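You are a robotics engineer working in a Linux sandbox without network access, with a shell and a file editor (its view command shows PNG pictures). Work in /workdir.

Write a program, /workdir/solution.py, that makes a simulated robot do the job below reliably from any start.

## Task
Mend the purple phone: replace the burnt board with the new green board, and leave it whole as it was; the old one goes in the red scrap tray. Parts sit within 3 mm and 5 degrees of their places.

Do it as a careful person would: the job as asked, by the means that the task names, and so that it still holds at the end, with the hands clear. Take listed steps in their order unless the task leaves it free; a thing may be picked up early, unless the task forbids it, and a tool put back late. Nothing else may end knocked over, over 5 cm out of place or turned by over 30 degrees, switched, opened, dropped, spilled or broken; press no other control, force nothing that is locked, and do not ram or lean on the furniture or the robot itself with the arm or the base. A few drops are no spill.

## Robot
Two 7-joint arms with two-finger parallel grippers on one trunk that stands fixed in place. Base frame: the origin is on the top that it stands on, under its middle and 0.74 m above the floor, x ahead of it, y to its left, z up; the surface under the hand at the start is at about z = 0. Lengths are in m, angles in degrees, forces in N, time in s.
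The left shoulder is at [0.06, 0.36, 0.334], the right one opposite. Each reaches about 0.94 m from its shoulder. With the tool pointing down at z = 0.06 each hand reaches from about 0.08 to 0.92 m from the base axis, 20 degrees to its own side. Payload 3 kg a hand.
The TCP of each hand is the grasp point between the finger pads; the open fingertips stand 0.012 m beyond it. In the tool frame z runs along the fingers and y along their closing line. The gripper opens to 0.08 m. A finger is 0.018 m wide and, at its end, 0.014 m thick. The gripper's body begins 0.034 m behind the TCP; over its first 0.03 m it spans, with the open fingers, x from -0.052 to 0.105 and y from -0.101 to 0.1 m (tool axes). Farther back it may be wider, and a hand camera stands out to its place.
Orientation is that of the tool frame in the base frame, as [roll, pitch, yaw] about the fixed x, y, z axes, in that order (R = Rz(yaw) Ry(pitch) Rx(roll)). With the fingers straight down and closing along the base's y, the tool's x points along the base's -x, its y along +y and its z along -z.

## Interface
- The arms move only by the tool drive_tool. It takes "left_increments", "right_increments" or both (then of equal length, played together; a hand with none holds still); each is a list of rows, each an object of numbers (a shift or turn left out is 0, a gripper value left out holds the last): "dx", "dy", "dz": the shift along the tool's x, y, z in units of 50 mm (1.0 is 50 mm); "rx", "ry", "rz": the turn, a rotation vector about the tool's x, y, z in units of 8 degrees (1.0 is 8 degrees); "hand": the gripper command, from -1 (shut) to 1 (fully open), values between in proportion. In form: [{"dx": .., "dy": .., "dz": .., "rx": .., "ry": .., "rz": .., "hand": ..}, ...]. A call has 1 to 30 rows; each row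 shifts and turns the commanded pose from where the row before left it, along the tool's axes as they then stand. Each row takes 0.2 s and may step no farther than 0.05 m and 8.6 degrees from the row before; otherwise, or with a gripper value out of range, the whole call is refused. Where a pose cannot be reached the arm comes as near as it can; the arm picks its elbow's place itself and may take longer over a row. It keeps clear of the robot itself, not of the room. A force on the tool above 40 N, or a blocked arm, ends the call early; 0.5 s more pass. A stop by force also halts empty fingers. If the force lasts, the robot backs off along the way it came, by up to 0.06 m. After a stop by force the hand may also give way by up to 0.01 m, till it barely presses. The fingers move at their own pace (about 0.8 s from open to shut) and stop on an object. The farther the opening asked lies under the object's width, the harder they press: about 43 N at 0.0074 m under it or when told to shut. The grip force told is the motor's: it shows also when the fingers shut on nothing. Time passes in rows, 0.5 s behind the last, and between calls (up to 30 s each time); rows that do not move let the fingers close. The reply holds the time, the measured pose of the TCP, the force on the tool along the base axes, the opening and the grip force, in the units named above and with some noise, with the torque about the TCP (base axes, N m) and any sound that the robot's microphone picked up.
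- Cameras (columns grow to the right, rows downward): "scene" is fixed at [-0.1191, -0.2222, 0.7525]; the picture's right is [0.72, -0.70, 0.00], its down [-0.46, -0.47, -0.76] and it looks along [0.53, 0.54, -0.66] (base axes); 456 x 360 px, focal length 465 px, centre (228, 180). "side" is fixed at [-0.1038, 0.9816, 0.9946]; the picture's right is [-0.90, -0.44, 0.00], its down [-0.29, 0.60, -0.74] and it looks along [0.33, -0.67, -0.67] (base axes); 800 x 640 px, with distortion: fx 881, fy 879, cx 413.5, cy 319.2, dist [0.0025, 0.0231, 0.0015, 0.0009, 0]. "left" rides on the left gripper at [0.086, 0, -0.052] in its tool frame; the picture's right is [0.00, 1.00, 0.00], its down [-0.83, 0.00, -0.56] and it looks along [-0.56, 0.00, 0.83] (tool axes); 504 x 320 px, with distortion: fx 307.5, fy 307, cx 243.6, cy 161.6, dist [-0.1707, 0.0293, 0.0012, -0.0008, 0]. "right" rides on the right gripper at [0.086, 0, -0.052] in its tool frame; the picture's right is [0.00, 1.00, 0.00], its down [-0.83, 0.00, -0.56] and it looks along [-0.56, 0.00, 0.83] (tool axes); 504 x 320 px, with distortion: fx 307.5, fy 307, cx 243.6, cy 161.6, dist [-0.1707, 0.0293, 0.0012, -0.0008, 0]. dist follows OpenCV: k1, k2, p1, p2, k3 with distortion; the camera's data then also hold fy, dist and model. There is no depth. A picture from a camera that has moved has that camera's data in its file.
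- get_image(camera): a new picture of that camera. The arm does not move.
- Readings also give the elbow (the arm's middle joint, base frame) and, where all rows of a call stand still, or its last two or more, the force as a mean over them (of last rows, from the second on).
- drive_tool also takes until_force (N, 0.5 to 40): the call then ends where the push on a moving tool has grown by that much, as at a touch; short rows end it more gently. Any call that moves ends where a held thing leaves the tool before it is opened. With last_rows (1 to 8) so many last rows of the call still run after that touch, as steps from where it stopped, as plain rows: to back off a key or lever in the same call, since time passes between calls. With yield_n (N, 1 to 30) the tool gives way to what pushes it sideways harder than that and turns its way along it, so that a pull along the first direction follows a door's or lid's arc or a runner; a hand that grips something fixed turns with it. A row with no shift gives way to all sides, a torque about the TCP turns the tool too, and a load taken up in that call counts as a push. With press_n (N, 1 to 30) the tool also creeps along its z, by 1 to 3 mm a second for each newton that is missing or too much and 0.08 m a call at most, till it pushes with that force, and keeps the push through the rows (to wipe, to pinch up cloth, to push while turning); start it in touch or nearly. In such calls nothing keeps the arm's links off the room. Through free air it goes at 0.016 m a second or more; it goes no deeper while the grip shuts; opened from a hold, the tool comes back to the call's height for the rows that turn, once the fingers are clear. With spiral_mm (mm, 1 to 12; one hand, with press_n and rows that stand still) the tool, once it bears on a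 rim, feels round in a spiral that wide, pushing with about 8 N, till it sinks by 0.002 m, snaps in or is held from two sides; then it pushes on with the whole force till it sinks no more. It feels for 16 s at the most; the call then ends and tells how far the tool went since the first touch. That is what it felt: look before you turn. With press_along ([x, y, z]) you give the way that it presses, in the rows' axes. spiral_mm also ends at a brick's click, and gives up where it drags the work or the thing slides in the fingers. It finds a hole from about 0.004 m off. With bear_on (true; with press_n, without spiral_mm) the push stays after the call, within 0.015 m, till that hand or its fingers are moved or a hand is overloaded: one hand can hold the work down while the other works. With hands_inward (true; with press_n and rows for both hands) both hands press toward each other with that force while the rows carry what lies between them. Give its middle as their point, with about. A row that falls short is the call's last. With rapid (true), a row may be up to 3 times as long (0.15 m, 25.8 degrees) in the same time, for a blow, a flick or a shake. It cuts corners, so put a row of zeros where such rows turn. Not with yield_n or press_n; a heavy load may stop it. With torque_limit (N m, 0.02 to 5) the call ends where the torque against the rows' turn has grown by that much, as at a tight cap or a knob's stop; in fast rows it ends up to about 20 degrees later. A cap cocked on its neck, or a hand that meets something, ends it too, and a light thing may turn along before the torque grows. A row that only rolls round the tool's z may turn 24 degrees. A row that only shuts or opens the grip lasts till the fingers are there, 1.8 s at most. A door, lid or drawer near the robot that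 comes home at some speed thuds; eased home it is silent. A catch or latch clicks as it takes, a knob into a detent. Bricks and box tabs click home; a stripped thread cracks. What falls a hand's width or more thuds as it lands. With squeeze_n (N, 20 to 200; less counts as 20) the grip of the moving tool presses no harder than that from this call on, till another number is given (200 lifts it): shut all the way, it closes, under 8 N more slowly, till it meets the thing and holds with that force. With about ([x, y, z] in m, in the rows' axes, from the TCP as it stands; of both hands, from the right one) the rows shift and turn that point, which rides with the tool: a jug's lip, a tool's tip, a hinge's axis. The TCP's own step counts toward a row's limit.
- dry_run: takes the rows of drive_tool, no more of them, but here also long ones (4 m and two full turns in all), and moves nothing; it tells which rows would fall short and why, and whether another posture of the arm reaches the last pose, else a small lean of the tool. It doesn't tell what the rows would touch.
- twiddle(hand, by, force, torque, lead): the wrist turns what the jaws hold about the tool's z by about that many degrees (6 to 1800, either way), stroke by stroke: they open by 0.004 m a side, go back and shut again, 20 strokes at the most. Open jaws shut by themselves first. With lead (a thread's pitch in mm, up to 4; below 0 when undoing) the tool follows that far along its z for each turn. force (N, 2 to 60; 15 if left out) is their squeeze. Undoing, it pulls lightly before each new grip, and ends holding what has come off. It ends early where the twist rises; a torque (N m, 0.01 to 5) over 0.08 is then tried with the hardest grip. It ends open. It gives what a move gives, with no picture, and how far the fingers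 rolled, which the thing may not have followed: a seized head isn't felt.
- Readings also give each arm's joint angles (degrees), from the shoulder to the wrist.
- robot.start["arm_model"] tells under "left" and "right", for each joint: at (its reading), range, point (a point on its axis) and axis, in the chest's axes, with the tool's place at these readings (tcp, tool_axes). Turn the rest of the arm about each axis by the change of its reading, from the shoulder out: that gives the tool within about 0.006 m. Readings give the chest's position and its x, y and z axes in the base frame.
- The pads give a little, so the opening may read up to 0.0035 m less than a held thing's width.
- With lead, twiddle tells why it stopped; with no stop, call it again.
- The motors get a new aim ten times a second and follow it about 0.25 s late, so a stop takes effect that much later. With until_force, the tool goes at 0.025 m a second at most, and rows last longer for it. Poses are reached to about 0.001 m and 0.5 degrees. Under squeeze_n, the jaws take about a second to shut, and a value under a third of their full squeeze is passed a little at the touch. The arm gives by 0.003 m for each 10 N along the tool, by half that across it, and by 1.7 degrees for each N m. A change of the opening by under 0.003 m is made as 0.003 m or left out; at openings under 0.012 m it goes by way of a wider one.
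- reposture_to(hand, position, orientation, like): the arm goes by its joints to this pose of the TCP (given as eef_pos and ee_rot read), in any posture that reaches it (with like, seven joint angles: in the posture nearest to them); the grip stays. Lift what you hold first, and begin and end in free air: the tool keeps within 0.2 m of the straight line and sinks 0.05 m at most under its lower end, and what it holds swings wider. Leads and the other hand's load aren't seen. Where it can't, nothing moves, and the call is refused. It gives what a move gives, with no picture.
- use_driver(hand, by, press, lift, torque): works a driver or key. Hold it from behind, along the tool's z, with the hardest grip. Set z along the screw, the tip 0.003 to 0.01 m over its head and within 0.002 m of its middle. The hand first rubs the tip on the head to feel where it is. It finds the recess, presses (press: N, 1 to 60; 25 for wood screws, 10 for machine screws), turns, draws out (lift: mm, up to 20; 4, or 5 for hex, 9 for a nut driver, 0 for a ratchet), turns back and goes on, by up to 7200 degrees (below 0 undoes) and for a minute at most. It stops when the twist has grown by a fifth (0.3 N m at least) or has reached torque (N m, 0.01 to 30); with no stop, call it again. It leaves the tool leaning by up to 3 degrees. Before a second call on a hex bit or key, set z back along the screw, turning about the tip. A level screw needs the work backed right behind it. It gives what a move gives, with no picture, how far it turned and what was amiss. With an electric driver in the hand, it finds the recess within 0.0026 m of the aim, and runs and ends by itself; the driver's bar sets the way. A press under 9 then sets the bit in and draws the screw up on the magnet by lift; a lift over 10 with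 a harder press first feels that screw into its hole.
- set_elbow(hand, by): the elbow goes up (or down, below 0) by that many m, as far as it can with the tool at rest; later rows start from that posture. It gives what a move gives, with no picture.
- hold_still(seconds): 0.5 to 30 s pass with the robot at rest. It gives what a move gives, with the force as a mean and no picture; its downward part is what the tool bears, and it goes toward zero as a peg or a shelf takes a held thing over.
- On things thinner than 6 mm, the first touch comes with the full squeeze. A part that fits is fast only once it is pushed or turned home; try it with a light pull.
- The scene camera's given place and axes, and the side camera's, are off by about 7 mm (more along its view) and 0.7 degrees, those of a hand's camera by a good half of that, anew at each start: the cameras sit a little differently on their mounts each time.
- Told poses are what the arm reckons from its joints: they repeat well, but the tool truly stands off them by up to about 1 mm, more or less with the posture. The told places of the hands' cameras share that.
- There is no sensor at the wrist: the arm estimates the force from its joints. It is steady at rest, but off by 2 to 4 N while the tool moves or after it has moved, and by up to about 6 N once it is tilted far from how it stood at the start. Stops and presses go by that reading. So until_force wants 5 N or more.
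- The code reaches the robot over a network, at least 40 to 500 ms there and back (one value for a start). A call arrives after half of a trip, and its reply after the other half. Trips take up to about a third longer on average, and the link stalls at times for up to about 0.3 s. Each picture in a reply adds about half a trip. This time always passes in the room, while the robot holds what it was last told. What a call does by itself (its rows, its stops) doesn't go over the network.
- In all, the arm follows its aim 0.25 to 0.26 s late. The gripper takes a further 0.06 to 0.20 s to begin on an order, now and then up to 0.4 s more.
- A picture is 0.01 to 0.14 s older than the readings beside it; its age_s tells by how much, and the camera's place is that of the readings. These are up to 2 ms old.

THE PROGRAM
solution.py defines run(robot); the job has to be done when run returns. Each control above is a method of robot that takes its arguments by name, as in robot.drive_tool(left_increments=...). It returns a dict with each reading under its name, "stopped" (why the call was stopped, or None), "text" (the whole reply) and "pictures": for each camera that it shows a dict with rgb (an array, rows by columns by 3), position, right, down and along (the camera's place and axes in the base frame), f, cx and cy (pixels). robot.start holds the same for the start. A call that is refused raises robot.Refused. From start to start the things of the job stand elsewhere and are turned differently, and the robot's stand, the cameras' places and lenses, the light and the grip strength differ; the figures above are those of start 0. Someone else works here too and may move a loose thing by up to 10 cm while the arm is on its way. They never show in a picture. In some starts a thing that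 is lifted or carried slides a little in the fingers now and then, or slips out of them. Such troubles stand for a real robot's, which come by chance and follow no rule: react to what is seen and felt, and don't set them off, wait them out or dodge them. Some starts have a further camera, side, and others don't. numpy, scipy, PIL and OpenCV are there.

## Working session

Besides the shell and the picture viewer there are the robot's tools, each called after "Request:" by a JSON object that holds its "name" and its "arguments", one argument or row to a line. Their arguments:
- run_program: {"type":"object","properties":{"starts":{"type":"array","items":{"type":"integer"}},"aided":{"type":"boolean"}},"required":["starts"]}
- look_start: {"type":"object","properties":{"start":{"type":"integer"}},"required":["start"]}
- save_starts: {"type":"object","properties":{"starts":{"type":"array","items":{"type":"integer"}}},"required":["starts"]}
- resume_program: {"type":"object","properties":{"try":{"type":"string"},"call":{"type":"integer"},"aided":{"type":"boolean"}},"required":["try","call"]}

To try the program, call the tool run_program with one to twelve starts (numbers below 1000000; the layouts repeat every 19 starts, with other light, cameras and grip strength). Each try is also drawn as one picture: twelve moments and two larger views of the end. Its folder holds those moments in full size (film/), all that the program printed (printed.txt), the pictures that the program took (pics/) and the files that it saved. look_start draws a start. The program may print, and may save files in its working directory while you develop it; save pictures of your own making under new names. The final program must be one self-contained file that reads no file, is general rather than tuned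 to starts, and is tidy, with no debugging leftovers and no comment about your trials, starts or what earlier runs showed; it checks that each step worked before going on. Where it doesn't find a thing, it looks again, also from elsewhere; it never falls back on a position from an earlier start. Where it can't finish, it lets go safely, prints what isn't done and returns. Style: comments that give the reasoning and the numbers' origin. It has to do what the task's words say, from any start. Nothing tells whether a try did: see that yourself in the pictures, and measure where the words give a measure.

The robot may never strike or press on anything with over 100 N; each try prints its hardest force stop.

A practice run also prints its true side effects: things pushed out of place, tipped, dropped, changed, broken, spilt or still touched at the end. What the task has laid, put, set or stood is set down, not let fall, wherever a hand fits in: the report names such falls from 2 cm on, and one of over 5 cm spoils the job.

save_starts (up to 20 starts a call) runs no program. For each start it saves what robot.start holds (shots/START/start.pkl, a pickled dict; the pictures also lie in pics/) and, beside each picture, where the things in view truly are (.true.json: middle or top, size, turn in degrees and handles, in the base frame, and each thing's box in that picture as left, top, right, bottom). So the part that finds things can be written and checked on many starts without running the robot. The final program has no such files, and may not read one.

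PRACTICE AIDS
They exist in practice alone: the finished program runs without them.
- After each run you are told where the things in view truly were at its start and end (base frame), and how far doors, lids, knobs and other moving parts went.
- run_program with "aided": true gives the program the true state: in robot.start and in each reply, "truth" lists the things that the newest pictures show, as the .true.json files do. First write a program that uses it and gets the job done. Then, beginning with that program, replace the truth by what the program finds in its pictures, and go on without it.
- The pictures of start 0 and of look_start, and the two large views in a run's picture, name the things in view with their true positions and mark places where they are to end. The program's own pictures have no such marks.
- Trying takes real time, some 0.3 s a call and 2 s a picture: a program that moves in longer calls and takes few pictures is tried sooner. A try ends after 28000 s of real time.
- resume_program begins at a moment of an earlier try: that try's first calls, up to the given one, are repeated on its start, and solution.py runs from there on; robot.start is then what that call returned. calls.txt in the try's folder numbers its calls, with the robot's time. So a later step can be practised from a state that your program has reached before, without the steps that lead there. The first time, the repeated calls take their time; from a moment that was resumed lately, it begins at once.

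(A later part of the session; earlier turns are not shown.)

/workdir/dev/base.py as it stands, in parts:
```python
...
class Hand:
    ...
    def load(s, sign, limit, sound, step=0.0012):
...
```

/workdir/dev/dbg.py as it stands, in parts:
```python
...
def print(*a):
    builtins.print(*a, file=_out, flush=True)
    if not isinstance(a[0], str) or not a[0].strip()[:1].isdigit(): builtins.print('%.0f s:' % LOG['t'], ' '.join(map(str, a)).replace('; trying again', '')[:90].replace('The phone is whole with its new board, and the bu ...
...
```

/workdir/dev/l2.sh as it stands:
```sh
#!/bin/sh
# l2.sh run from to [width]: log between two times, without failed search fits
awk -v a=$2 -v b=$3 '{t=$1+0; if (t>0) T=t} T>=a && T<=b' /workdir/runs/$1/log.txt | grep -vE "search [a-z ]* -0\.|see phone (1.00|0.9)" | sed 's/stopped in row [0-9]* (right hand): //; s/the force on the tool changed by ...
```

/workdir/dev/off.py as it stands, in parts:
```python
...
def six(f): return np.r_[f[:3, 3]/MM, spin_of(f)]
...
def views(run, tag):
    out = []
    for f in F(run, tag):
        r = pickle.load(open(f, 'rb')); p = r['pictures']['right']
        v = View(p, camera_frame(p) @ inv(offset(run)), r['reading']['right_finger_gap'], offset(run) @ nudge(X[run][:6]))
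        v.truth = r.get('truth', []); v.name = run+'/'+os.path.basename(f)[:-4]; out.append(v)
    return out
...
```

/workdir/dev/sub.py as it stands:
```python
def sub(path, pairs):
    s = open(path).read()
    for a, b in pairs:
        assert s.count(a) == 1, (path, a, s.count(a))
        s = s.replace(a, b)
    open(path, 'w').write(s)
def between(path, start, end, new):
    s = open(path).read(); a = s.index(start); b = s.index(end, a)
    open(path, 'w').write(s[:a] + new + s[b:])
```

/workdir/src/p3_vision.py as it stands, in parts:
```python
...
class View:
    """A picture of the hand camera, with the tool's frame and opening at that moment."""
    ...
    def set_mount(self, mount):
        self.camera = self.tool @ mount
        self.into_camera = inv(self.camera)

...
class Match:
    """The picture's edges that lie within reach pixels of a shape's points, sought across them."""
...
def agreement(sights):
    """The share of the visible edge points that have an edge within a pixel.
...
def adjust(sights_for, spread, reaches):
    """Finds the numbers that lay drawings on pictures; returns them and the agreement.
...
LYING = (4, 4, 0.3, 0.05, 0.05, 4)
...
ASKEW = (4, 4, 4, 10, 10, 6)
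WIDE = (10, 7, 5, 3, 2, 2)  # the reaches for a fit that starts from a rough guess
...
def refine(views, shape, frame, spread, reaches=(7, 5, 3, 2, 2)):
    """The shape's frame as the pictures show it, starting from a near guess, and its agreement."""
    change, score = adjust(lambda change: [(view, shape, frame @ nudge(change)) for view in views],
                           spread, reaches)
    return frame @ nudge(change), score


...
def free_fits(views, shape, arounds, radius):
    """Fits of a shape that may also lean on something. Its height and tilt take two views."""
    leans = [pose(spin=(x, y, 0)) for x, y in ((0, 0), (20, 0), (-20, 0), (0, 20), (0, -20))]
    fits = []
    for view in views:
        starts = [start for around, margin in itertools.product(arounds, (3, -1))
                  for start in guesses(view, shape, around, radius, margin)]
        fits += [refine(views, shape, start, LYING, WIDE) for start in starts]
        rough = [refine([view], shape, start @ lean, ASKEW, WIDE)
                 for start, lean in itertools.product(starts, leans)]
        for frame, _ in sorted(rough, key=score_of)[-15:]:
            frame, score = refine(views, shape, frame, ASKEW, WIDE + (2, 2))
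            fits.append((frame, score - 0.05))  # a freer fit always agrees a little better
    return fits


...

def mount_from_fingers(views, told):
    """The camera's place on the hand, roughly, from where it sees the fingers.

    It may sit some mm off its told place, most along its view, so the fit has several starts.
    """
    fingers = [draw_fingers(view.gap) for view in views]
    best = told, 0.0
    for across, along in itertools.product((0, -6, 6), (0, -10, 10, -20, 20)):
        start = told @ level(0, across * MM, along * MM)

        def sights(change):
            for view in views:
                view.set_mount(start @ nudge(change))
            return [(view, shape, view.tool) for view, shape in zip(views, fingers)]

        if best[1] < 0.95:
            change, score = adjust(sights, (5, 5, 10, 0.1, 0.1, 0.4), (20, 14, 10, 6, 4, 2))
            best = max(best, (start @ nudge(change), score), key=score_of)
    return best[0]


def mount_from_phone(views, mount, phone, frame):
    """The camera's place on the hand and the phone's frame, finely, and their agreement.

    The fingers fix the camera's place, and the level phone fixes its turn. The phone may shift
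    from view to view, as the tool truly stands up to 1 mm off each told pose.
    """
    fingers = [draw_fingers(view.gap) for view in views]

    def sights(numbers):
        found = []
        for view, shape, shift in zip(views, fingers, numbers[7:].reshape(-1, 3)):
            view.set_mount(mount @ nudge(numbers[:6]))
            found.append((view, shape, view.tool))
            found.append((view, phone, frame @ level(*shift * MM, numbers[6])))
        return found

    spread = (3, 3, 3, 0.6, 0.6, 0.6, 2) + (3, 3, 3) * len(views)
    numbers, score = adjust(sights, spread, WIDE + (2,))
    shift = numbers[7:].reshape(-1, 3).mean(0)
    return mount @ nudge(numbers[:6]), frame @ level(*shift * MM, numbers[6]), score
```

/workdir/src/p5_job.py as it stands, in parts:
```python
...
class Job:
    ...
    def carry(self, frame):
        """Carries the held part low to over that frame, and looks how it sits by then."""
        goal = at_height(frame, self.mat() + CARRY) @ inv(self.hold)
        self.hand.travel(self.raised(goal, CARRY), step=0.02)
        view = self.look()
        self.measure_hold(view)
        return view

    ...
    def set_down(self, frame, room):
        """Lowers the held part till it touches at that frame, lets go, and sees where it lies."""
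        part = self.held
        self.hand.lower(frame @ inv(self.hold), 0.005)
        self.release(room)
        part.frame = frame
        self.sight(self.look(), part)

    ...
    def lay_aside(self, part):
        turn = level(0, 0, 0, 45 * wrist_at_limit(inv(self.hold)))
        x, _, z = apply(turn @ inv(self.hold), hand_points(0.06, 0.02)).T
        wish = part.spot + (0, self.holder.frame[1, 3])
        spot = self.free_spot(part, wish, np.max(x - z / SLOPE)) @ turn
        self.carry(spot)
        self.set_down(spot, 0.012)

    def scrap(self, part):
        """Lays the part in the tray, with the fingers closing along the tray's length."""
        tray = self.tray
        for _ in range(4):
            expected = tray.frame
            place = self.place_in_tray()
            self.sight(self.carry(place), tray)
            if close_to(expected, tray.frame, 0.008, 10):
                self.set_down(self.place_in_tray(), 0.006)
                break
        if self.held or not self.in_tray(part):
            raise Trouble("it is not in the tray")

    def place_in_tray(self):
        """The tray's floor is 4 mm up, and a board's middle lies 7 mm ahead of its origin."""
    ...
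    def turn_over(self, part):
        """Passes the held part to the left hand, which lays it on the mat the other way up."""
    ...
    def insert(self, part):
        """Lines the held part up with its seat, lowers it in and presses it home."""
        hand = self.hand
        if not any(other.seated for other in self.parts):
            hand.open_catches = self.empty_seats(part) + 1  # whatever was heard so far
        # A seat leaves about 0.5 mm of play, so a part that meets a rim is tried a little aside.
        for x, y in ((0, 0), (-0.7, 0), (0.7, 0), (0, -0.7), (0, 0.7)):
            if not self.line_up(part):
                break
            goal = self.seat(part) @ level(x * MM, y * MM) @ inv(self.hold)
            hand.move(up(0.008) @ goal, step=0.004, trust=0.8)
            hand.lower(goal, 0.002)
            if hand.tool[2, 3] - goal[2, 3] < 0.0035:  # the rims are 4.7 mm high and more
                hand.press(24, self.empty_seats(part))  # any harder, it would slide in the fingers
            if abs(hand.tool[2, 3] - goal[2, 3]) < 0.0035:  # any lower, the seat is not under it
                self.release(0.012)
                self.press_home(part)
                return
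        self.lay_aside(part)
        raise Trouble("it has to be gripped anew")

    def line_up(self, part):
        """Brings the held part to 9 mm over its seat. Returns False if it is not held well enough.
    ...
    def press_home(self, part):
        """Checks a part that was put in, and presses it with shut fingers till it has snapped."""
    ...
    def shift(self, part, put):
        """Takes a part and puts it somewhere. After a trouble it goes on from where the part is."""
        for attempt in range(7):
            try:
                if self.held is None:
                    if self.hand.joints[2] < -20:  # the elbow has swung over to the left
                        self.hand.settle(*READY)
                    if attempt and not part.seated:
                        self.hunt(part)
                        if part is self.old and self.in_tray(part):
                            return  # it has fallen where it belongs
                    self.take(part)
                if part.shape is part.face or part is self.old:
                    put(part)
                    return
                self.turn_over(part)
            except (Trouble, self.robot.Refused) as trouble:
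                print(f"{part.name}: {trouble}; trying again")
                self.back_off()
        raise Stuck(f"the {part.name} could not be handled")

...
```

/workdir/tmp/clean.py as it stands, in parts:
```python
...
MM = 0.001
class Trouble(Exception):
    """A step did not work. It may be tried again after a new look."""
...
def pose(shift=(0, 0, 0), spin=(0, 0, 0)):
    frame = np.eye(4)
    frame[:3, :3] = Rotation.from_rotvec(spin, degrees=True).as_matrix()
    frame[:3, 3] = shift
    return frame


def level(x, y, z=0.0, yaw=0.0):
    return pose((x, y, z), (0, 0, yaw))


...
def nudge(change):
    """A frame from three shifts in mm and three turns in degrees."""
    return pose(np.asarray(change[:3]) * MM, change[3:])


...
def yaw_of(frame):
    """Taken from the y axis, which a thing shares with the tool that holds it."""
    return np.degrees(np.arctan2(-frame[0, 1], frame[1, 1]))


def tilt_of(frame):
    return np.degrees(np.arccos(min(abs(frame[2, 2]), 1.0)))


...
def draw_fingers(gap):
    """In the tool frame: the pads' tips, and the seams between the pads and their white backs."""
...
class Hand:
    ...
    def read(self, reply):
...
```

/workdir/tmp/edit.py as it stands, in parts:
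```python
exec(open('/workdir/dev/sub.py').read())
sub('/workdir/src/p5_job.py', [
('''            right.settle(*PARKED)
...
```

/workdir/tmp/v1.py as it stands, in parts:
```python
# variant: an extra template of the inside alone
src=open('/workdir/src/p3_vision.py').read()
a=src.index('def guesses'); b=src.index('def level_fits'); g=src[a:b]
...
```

```bash
cd /workdir; cat > tmp/e.py <<'EOF'
exec(open('/workdir/dev/sub.py').read())
sub('src/p3_vision.py',[
("""    It may sit some mm off its told place, most along its view, so the fit has several starts.
""","""    It may sit 15 mm off its told place, most along its view. A fit only closes in from about 3 mm
    across the view and 8 mm along it, so there are many starts, the likeliest first.
"""),
("""    for across, along in itertools.product((0, -6, 6), (0, -10, 10, -20, 20)):
        start = told @ level(0, across * MM, along * MM)
""","""    for steps in sorted(itertools.product(range(-4, 5), range(-3, 4), range(-3, 4)), key=norm):
        start = told @ pose(np.multiply(steps, (4, 4, 7)) * MM)
"""),
("""        if best[1] < 0.95:
            change, score = adjust(sights, (5, 5, 10, 0.1, 0.1, 0.4), (20, 14, 10, 6, 4, 2))
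            best = max(best, (start @ nudge(change), score), key=score_of)
""","""        change, score = adjust(sights, (5, 5, 10, 0.1, 0.1, 0.4), (20, 14, 10, 6, 4, 2))
        best = max(best, (start @ nudge(change), score), key=score_of)
        if score > 0.95:
            break
"""),
])
EOF
python tmp/e.py; cat > dev/m3.py <<'EOF'
exec(open('/workdir/dev/off.py').read())
rng=np.random.default_rng(0)
runs=[os.path.basename(os.path.dirname(f)) for f in sorted(glob.glob('/workdir/runs/0[3-5]*/views.pkl'))]
seen=set(); bad=0;n=0; T=[]
for run in runs[::-1]:
    st=run.split('_')[1]
    if st in seen: continue
    try:
        recs=pickle.load(open('/workdir/runs/%s/views.pkl'%run,'rb'))
        if recs[0]['who'][0]!='get_ready' or len(recs)<8: continue
        files = sorted(glob.glob('/workdir/runs/%s/pics/*_right.png' % run), key=lambda f: int(os.path.basename(f).split('_')[0]))[1:]
        S=[View(dict(r['lens'], rgb=cv2.imread(f)[:, :, ::-1]), r['tool'], r['gap'], r['mount']) for r,f in zip(recs[:3],files)]
    except Exception as e: print(run,e); continue
    seen.add(st); told=recs[0]['mount']
    def sc(m):
        for v in S: v.set_mount(m)
        return agreement([(v,draw_fingers(v.gap),v.tool) for v in S])
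    m0=mount_from_fingers(S,told); s0=sc(m0); d=six(inv(recs[-1]['mount'])@m0)
    out=[]
    for k in range(4):
        t2=m0@pose(rng.normal(0,1,3)*(5,5,7)*MM); t=time.time(); m=mount_from_fingers(S,t2); T.append(time.time()-t)
        e=norm(six(inv(m0)@m)[:3]); out.append(e); n+=1; bad+=e>0.7
    if s0<0.97 or max(out)>0.7 or norm(d[:3])>1.5: print(run,'%.2f'%s0,six(inv(told)@m0)[:3],'vs used',d[:3],np.round(out,1),flush=True)
print(len(seen),n,bad,np.mean(T),np.max(T))
EOF
python dev/m3.py
```

```text
052_start411 0.95 [-1.3  -1.25 -3.36] vs used [ 0.32 -0.15 -0.01] [0. 0. 0. 0.]
052_start410 1.00 [ 8.77 -2.12  4.17] vs used [4.12 3.28 9.52] [0. 0. 0. 0.]
052_start408 0.96 [-4.42 -1.03  6.38] vs used [-0.22 -0.34  0.08] [0. 0. 0. 0.]
052_start405 0.96 [-1.87  1.02  1.03] vs used [ 0.3   0.17 -0.12] [0. 0. 0. 0.]
052_start402 1.00 [ 6.21 -3.84  5.08] vs used [ 2.33 -1.93 -3.36] [0. 0. 0. 0.]
052_start401 0.96 [ 6.3  -0.6   0.25] vs used [-0.02 -0.24  0.1 ] [0. 0. 0. 0.]
050_start13 0.95 [-2.4   1.51  2.26] vs used [ 0.68 -0.23  0.01] [0. 0. 0. 0.]
047_start0 0.96 [-0.41  1.1  -8.42] vs used [-0.2   0.14 -0.09] [0. 0. 0. 0.]
041_start359 0.95 [-1.23 -0.48 -7.48] vs used [-0.1   0.92 -0.37] [0. 0. 0. 0.]
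041_start317 1.00 [3.51 0.18 9.5 ] vs used [ 1.4   0.86 -0.3 ] [0. 0. 0. 0.]
041_start316 0.96 [ 1.75  0.84 -4.19] vs used [ 0.49 -0.32  0.05] [0. 0. 0. 0.]
036_start193 0.95 [-4.02 -2.54 -2.07] vs used [ 0.98  0.43 -0.31] [0. 0. 0. 0.]
035_start163 0.96 [-2.71 -2.92 -0.19] vs used [-0.1  -0.18  0.02] [0. 0. 0. 0.]
035_start101 0.96 [ 0.1  -0.9   1.29] vs used [ 0.86 -0.14  0.05] [0. 0. 0. 0.]
032_start170 0.96 [-0.14  1.01 -0.14] vs used [ 0.42  0.58 -0.3 ] [0. 0. 0. 0.]
032_start165 0.96 [-0.13 -0.86 -4.06] vs used [ 0.05 -0.8   0.28] [0. 0. 0. 0.]
031_start160 0.95 [-1.2  -1.69  0.36] vs used [ 0.26  0.42 -0.23] [0. 0. 0. 0.]
031_start156 0.95 [ 1.99 -2.53 -6.39] vs used [ 0.88  0.27 -0.11] [0. 0. 0. 0.]
031_start155 0.95 [ 6.4  -0.85  2.83] vs used [ 0.54  0.44 -0.19] [ 0.   0.  30.7 30.9]
031_start153 0.95 [-0.88 -4.38 -1.68] vs used [ 0.82  0.14 -0.15] [41.6  0.   0.   0. ]
59 236 3 1.0791629007307149 7.929347515106201
```

```bash
cd /workdir; cat > tmp/e.py <<'EOF'
exec(open('/workdir/dev/sub.py').read())
between('src/p3_vision.py','def mount_from_fingers','def mount_from_phone','''def mount_from_fingers(views, told):
    """The camera's place on the hand, roughly, from where it sees the fingers.

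    It may sit 15 mm off its told place, most along its view. A fit only closes in from about 3 mm
    across the view and 8 mm along it, so there are many starts, the likeliest first. Both fingers
    have to agree, as one alone fits from many places.
    """
    fingers = [draw_fingers(view.gap) for view in views]
    fits = []
    for steps in sorted(itertools.product(range(-4, 5), range(-3, 4), range(-3, 4)), key=norm):
        start = told @ pose(np.multiply(steps, (4, 4, 7)) * MM)

        def sights(change):
            for view in views:
                view.set_mount(start @ nudge(change))
            return [(view, shape, view.tool) for view, shape in zip(views, fingers)]

        change, _ = adjust(sights, (5, 5, 10, 0.1, 0.1, 0.4), (20, 14, 10, 6, 4, 2))
        score = np.mean([Match(*sight, 2).agrees for sight in sights(change)])
        fits.append((start @ nudge(change), score))
        if score > 0.97:
            break
    return max(fits, key=score_of)[0]


''')
EOF
cat dev/sub.py; python tmp/e.py; grep -n -A3 "return max(fits, key=score_of)\[0\]" src/p3_vision.py
cat > dev/m4.py <<'EOF'
exec(open('/workdir/dev/off.py').read())
src=open('/workdir/src/p3_vision.py').read(); a=src.index('def mount_from_fingers'); b=src.index('def mount_from_phone')
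exec(src[a:b].replace('score > 0.97','score > 2').replace('return max(fits, key=score_of)[0]','return fits'))
runs=[os.path.basename(os.path.dirname(f)) for f in sorted(glob.glob('/workdir/runs/0[3-5]*/views.pkl'))]
seen=set(); R=[]
for run in runs[::-1]:
    st=run.split('_')[1]
    if st in seen: continue
    recs=pickle.load(open('/workdir/runs/%s/views.pkl'%run,'rb'))
    if recs[0]['who'][0]!='get_ready' or len(recs)<8: continue
    seen.add(st)
    if len(seen)%2!=int(sys.argv[1]): continue
    files = sorted(glob.glob('/workdir/runs/%s/pics/*_right.png' % run), key=lambda f: int(os.path.basename(f).split('_')[0]))[1:]
    S=[View(dict(r['lens'], rgb=cv2.imread(f)[:, :, ::-1]), r['tool'], r['gap'], r['mount']) for r,f in zip(recs[:3],files)]
    told=recs[0]['mount']; fits=mount_from_fingers(S,told); m,s=max(fits,key=score_of)
    false=max(f[1] for f in fits if norm((f[0]-m)[:3,3])>0.001); hits=sum(norm((f[0]-m)[:3,3])<0.001 for f in fits)
    R.append((s,false,hits,norm((m-recs[-1]['mount'])[:3,3])/MM))
R=np.array(R); print('true',np.sort(R[:,0])[:6],'false',np.sort(R[:,1])[-6:],'margin',np.sort(R[:,0]-R[:,1])[:4],'hits',np.sort(R[:,2])[:4],'vs used',np.sort(R[:,3])[-4:])
EOF
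export OMP_NUM_THREADS=1; python dev/m4.py 0 & python dev/m4.py 1; wait
```

```text
def sub(path, pairs):
    s = open(path).read()
    for a, b in pairs:
        assert s.count(a) == 1, (path, a, s.count(a))
        s = s.replace(a, b)
    open(path, 'w').write(s)
def between(path, start, end, new):
    s = open(path).read(); a = s.index(start); b = s.index(end, a)
    open(path, 'w').write(s[:a] + new + s[b:])
301:    return max(fits, key=score_of)[0]
302-
303-
304-def mount_from_phone(views, mount, phone, frame):
true [0.95 0.95 0.95 0.96 0.96 0.96] false [0.77 0.77 0.77 0.79 0.82 0.88] margin [0.12 0.18 0.21 0.21] hits [20. 21. 21. 23.] vs used [ 1.14  1.36  4.52 10.88]
true [0.95 0.95 0.95 0.95 0.95 0.96] false [0.78 0.79 0.79 0.79 0.81 0.86] margin [0.1  0.15 0.17 0.18] hits [17. 18. 20. 21.] vs used [1.02 1.04 1.27 1.67]
```

```bash
cd /workdir; dev/l2.sh 052_start401 140 275 190; echo; dev/l2.sh 052_start403 312 380 150;  echo; dev/l2.sh 052_start404 125 200 150
```

```text
 143.2 heard: pop -> open 5
 143.9 #30 take see burnt board 0.81 [273.1 147.5 42.3 yaw 0.0 tilt 0.3] T ([0.28, 0.148, 0.045], 0.0, 0)
 143.9 gap 44.9 hold [ 0.5 -0. 0.5 0.1 -0.1 -0.2] F [ 0.1 0.2 -0.7]
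 143.9 SCRAP burnt board
 146.6 #31 scrap/carry see burnt board 0.83 [371.1 306.4 44.4 yaw -0.5 tilt 0.2] T ([0.378, 0.306, 0.047], 0.0, 0)
 146.6 #31 scrap/carry see scrap tray 0.94 [380.7 305.4 0.5 yaw 0.1 tilt 0.0] T ([0.38, 0.305, 0.01], 0.0, 0)
 152.6 stop: touch [374.7 306.2 18.3 yaw -0.1 tilt 0.2] F [ 1. -0.1 0.4] gap 0.0449
 152.6 release at [374.7 306.2 18.3 yaw -0.1 tilt 0.2] part-seat [101.2 157.4 -26.9 -0.1 -0. -0.2] hold [ 0.5 0.1 0.4 0.1 0.2 -0.1]
 155.1 #32 scrap/set_down see burnt board 0.96 [374.1 305.9 4.5 yaw 0.3 tilt 0.0] T ([0.381, 0.306, 0.007], 0.0, 0)
 155.1 #33 scrap/in_tray see scrap tray 1.00 [380.7 305.7 0.3 yaw 0.2 tilt 0.0] T ([0.38, 0.306, 0.01], 0.0, 0)
 155.1 TAKE new board
 155.1 dry: right hand would fall short: row 1, 2 (row 1: the arm would meet the other arm; short by 0.045 m and 2.0 degrees; no clear posture reaches the last pose from here; it does with t
 155.1 dry: right hand would fall short: row 1, 2 (row 1: the arm would meet the other arm; short by 0.056 m and 6.0 degrees; no clear posture reaches the last pose from here)
 155.1 dry: right hand would fall short: row 1, 2 (row 1: the arm would meet the other arm; short by 0.01 m and 1.0 degrees; no clear posture reaches the last pose from here; it does with th
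 155.1 grasp [ 1.6 0. 15.4] turn -0 rel tilt 25 tool [239.7 309.5 29.1 yaw -5.0 tilt 25.0] room 0.015 bite 3.3
 159.3 #34 see new board 0.91 [238.1 309.0 13.7 yaw -4.8 tilt 0.0] T ([0.246, 0.309, 0.016], -5.0, 0)
 159.3 dry: right hand would fall short: row 1, 2, 3 (row 1: the arm would meet the other arm; short by 0.007 m and 16.0 degrees; no clear posture reaches the last pose from here; it does wi
 159.3 dry: right hand would fall short: row 1, 2 (row 1: the arm would meet the other arm; short by 0.015 m and 32.0 degrees; no clear posture reaches the last pose from here)
 159.3 dry: right hand would fall short: row 2 (row 2: the arm would meet the robot's body; short by 0.026 m and 2.0 degrees; no clear posture reaches the last pose from here; it does with t
 159.3 grasp [ 1.6 0. 15.4] turn -0 rel tilt 25 tool [239.7 308.9 29.1 yaw -4.8 tilt 25.0] room 0.015 bite 3.2
 165.3 #35 see new board 0.93 [238.1 309.5 13.6 yaw -4.9 tilt 0.0] T ([0.246, 0.309, 0.016], -5.0, 0)
 167.9 #36 take see new board 0.88 [238.0 308.9 44.0 yaw -4.9 tilt 0.2] T ([0.245, 0.308, 0.046], -5.0, 0)
 167.9 gap 44.7 hold [-4.7 0.1 4.2 -0. 24.9 0. ] F [ 0.7 -0.5 -1.1]
 167.9 INSERT new board
 167.9 LAY_ASIDE new board
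 172.2 #37 insert/lay_aside/carry see new board 0.87 [237.0 -45.5 42.6 yaw 0.0 tilt 0.4] T ([0.244, -0.046, 0.046], 0.0, 0)
 177.8 stop: touch [236.7 -44.6 16.4 yaw 0.0 tilt 25.2] F [ 1.7 -0.5 -0.9] gap 0.0447
 177.8 release at [236.7 -44.6 16.4 yaw 0.0 tilt 25.2] part-seat [ -38.1 -193.2 -31.9 -0.1 0.2 -0.1] hold [ -1.1 -0.2 3.6 -0. -25. -0. ]
 181.9 #38 insert/lay_aside/set_down see new board 1.00 [234.9 -44.9 0.2 yaw 0.0 tilt 0.0] T ([0.242, -0.045, 0.003], 0.0, 0)
new board: it has to be gripped anew; trying again
 183.0 HUNT new board
 187.4 #39 hunt/search search new board 0.81 [234.5 -44.8 1.5 yaw -0.9 tilt 2.3] T ([0.242, -0.045, 0.003], 0.0, 0)
 187.4 #39 hunt/search search new board(U) -0.16 [302.5 -74.5 13.5 yaw 0.0 tilt 0.0] d T ([0.242, -0.045, 0.003], 0.0, 0)
 187.4 TAKE new board
 206.4 #41 see new board 0.89 [234.9 -44.8 1.4 yaw -1.6 tilt 2.3] T ([0.242, -0.045, 0.003], 0.0, 0)
 212.3 #42 see new board 0.71 [233.6 -44.7 1.3 yaw -3.4 tilt 2.3] T ([0.242, -0.045, 0.003], 0.0, 0)
 215.9 #43 take see new board 0.84 [235.1 -45.3 44.0 yaw -3.0 tilt 2.6] T ([0.242, -0.045, 0.046], 0.0, 0)
 215.9 gap 44.9 hold [-0.4 0.1 1.4 -0.3 -0.1 1.2] F [ 0.2 -0.6 0. ]
 215.9 INSERT new board
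 218.6 #44 insert/line_up/carry see new board 0.88 [273.7 149.5 43.8 yaw -0.1 tilt 0.4] T ([0.28, 0.15, 0.047], 3.0, 3)
 220.4 #45 insert/line_up see new board 0.91 [272.9 147.8 40.8 yaw 0.8 tilt 0.3] T ([0.279, 0.148, 0.044], 4.0, 2)
 224.6 stop: touch [272.4 146.6 48.4 yaw 2.9 tilt 0.2] F [1.5 0.3 2.6] gap 0.0449
 228.4 heard: snap -> open 4
 229.2 press 24 from z 48.4 -0.8:[0, 1, 1] -0.8:[0, 0, 2] -1.1:[0, -1, 7] -0.9:[0, -2, 9] -2.7:[0, -2, 8] -2.7:[1, 0, 5]
 229.2 release at [272.2 146.8 45.7 yaw 2.9 tilt 0.5] part-seat [ 0.5 -0.2 -1.4 -0.1 -0.2 0.1] hold [-1.5 -0.3 2.3 -0.4 -0.1 1.7]
 232.9 #46 insert/press_home see new board 0.84 [272.9 146.6 31.1 yaw 4.4 tilt 0.0] T ([0.28, 0.147, 0.034], 4.0, 0)
new board: it does not lie in its seat; trying again
 234.8 HUNT new board
 240.3 #47 hunt/search search new board 0.81 [273.7 146.3 28.9 yaw 4.7 tilt 2.1] T ([0.28, 0.147, 0.034], 4.0, 0)
 240.3 #47 hunt/search search new board(U) -0.23 [280.1 146.7 13.6 yaw -4.7 tilt 0.0] d T ([0.28, 0.147, 0.034], 4.0, 0)
 240.3 TAKE new board
 259.1 #49 see new board 0.69 [275.5 145.9 29.0 yaw 4.1 tilt 2.1] T ([0.28, 0.147, 0.034], 4.0, 0)
 259.1 #49 search new board 0.80 [275.7 145.9 29.2 yaw 4.4 tilt 0.0] T ([0.28, 0.147, 0.034], 4.0, 0)
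 259.1 grasp [-0. 0. 15.] turn -0 rel tilt 0 tool [275.7 145.9 44.1 yaw 4.4 tilt 0.0] room 0.015 bite 3.1
 264.4 #50 see new board 0.77 [276.4 146.9 29.2 yaw 4.3 tilt 0.0] T ([0.28, 0.147, 0.034], 4.0, 0)
 266.4 heard: pop -> open 5
 266.4 #51 take see new board 0.99 [274.0 145.5 45.2 yaw 4.4 tilt 0.3] T ([0.28, 0.146, 0.049], 5.0, 0)
 266.4 gap 44.9 hold [ 1.4 0.2 0.4 0. 0. -0.1] F [1.1 0.4 0.2]
 266.4 INSERT new board
 267.3 #52 insert/line_up/carry see new board 0.99 [273.4 145.7 43.9 yaw 0.8 tilt 0.2] T ([0.28, 0.146, 0.047], 1.0, 0)
 268.9 #53 insert/line_up see new board 0.97 [272.6 146.2 40.4 yaw 1.3 tilt 0.2] T ([0.279, 0.147, 0.044], 1.0, 0)
 272.9 stop: touch [274.9 146.5 45.9 yaw 1.0 tilt 0.1] F [0.3 1. 1.4] gap 0.0449

 314.0 #48 see battery 1.00 [390.5 -74.7 -1.1 yaw 0.1 tilt 0.0] T ([0.391, -0.074, 0.003], 0.0, 0)
 317.8 stop: the held thing left the tool; the commanded pose is now the [389.9 -75.1 56.6 yaw 0.0 tilt 0.2] F [-0.8 1. 0.2] gap 0.0235
battery: it left the fingers; trying again
 320.2 HUNT battery
 328.1 #49 hunt/search search battery 1.00 [388.3 -74.8 -0.9 yaw -4.0 tilt 0.0] T ([0.39, -0.075, 0.003], -4.0, 0)
 328.1 #49 hunt/search search battery(U) -0.44 [372.2 -73.6 -0.7 yaw -3.7 tilt 0.0] d T ([0.39, -0.075, 0.003], -4.0, 0)
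 328.1 TAKE battery
 347.0 #51 see battery 1.00 [389.2 -75.2 -0.9 yaw -4.0 tilt 0.0] T ([0.39, -0.075, 0.003], -4.0, 0)
 354.7 #52 see battery 1.00 [389.7 -75.1 -1.0 yaw -4.1 tilt 0.0] T ([0.39, -0.075, 0.003], -4.0, 0)
 358.4 #53 take see battery 0.90 [389.3 -76.3 43.1 yaw -4.2 tilt 0.2] T ([0.39, -0.076, 0.047], -4.0, 0)
 358.4 gap 42.8 hold [-0.2 0. 0.4 -0. 0.2 -0.3] F [-0.4 1. -1.9]
 358.4 INSERT battery
 361.6 #54 insert/line_up/carry see battery 0.97 [317.8 49.3 43.0 yaw 0.4 tilt 0.2] T ([0.318, 0.05, 0.047], 0.0, 0)
 364.4 #55 insert/line_up see battery 0.97 [318.7 49.5 40.8 yaw 0.4 tilt 0.2] T ([0.319, 0.05, 0.045], 0.0, 0)
 369.8 stop: touch [318.4 48.7 46.5 yaw 0.3 tilt 0.4] F [-0.2 0.6 0.5] gap 0.0428
 378.4 heard: snap -> open 2
 379.9 press 24 from z 46.5 0.0:[2, 1, 2] -0.1:[0, 0, 6] -0.2:[-1, -1, 8] -0.2:[-1, 0, 13] -0.3:[-1, -2, 15] -0.3:[-2, -2, 18] -0.3:[-1, -1, 19] -1.2:
 379.9 release at [318.8 49.0 45.3 yaw 0.3 tilt 0.2] part-seat [ 0.5 0.2 0.1 0.1 -0.1 -0.1] hold [-0.1 -0.1 0.3 -0. -0.3 -0.2]

 126.4 heard: pop -> open 3
 127.4 #20 take see battery 0.97 [319.8 49.6 43.0 yaw -0.3 tilt 0.2] T ([0.32, 0.049, 0.047], 0.0, 0)
 127.4 gap 42.7 hold [-0.3 0. -0.1 -0.1 -0. 0.1] F [ 1.2 -0.8 -1. ]
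 127.4 LAY_ASIDE battery
 130.8 stop: the held thing left the tool; the commanded pose is now the [389.7 -69.5 56.7 yaw -0.1 tilt 0.3] F [ 1.9 -0.5 -0.3] gap 0.0259
battery: it left the fingers; trying again
 133.1 HUNT battery
 140.3 #21 hunt/search search battery 0.95 [389.1 -69.2 -0.8 yaw -1.4 tilt 0.0] T ([0.39, -0.069, 0.003], -1.0, 0)
 140.3 #21 hunt/search search battery(U) -0.41 [381.2 -60.1 -0.7 yaw -90.8 tilt 0.0] d T ([0.39, -0.069, 0.003], -1.0, 0)
 140.3 TAKE battery
 158.5 #23 see battery 1.00 [389.6 -69.1 -0.9 yaw -1.4 tilt 0.0] T ([0.39, -0.069, 0.003], -1.0, 0)
 166.5 #24 see battery 1.00 [389.6 -69.0 -0.9 yaw -1.4 tilt 0.0] T ([0.39, -0.069, 0.003], -1.0, 0)
 170.5 #25 take see battery 0.93 [389.7 -68.6 43.1 yaw -1.2 tilt 0.2] T ([0.39, -0.069, 0.047], -1.0, 0)
 170.5 gap 42.7 hold [ 0.5 0. -0.2 -0. 0.1 0.1] F [ 0.4 -1. -2.6]
 170.5 LAY_ASIDE battery
 172.2 #26 lay_aside/carry see battery 0.93 [390.1 -69.6 43.0 yaw -0.2 tilt 0.4] T ([0.39, -0.07, 0.047], 0.0, 1)
 178.6 stop: touch [390.4 -70.0 12.0 yaw -0.1 tilt 0.1] F [ 0.2 -1.7 1.8] gap 0.0427
 178.6 release at [390.4 -70.0 12.0 yaw -0.1 tilt 0.1] part-seat [ 71.2 -120.3 -32.5 -0. -0.1 -0. ] hold [ 0.5 -0.1 -0.2 -0.1 -0.1 0.1]
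 183.3 #27 lay_aside/set_down see battery 1.00 [389.4 -70.1 -0.7 yaw 0.1 tilt 0.0] T ([0.39, -0.071, 0.003], 0.0, 0)
 183.3 TAKE speaker
 199.6 heard: pop -> open 4
```

```bash
cd /workdir; cat > tmp/e.py <<'EOF'
exec(open('/workdir/dev/sub.py').read())
sub('src/p3_vision.py',[
("""            frame, score = refine(views, shape, frame, ASKEW, WIDE + (2, 2))
""","""            frame, score = refine(views, shape, frame, ASKEW, WIDE + (2, 2))
            if tilt_of(frame) < 4:  # so little tilt is rather the views' own error
                frame, _ = refine(views, shape, level(*frame[:3, 3], yaw_of(frame)), LYING)
"""),
])
sub('src/p5_job.py',[
("""        \"\"\"Takes a part and puts it somewhere. After a trouble it goes on from where the part is.\"\"\"
        for attempt in range(7):
""","""        \"\"\"Takes a part and puts it somewhere. After a trouble it goes on from where the part is.

        put returns False if it has laid the part down to be gripped anew.
        \"\"\"
        lost = False
        for _ in range(8):
"""),
("""                    if attempt and not part.seated:
""","""                    if lost and not part.seated:
"""),
("""                if part.shape is part.face or part is self.old:
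                    put(part)
                    return
                self.turn_over(part)
            except (Trouble, self.robot.Refused) as trouble:
                print(f"{part.name}: {trouble}; trying again")
""","""                lost = False
                if part.shape is not part.face and part is not self.old:
                    self.turn_over(part)
                elif put(part):
                    return
            except (Trouble, self.robot.Refused) as trouble:
                print(f"{part.name}: {trouble}; trying again")
                lost = True
"""),
("""        self.carry(spot)
        self.set_down(spot, 0.012)
""","""        self.carry(spot)
        self.set_down(spot, 0.012)
        return True
"""),
("""            raise Trouble("it is not in the tray")
""","""            raise Trouble("it is not in the tray")
        return True
"""),
("""                self.press_home(part)
                return
        self.lay_aside(part)
        raise Trouble("it has to be gripped anew")
""","""                self.press_home(part)
                return True
        print(f"{part.name}: it has to be gripped anew")
        self.lay_aside(part)
        return False
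"""),
])
EOF
python tmp/e.py; dev/build.sh
```

```text
1544 tmp/clean.py
```

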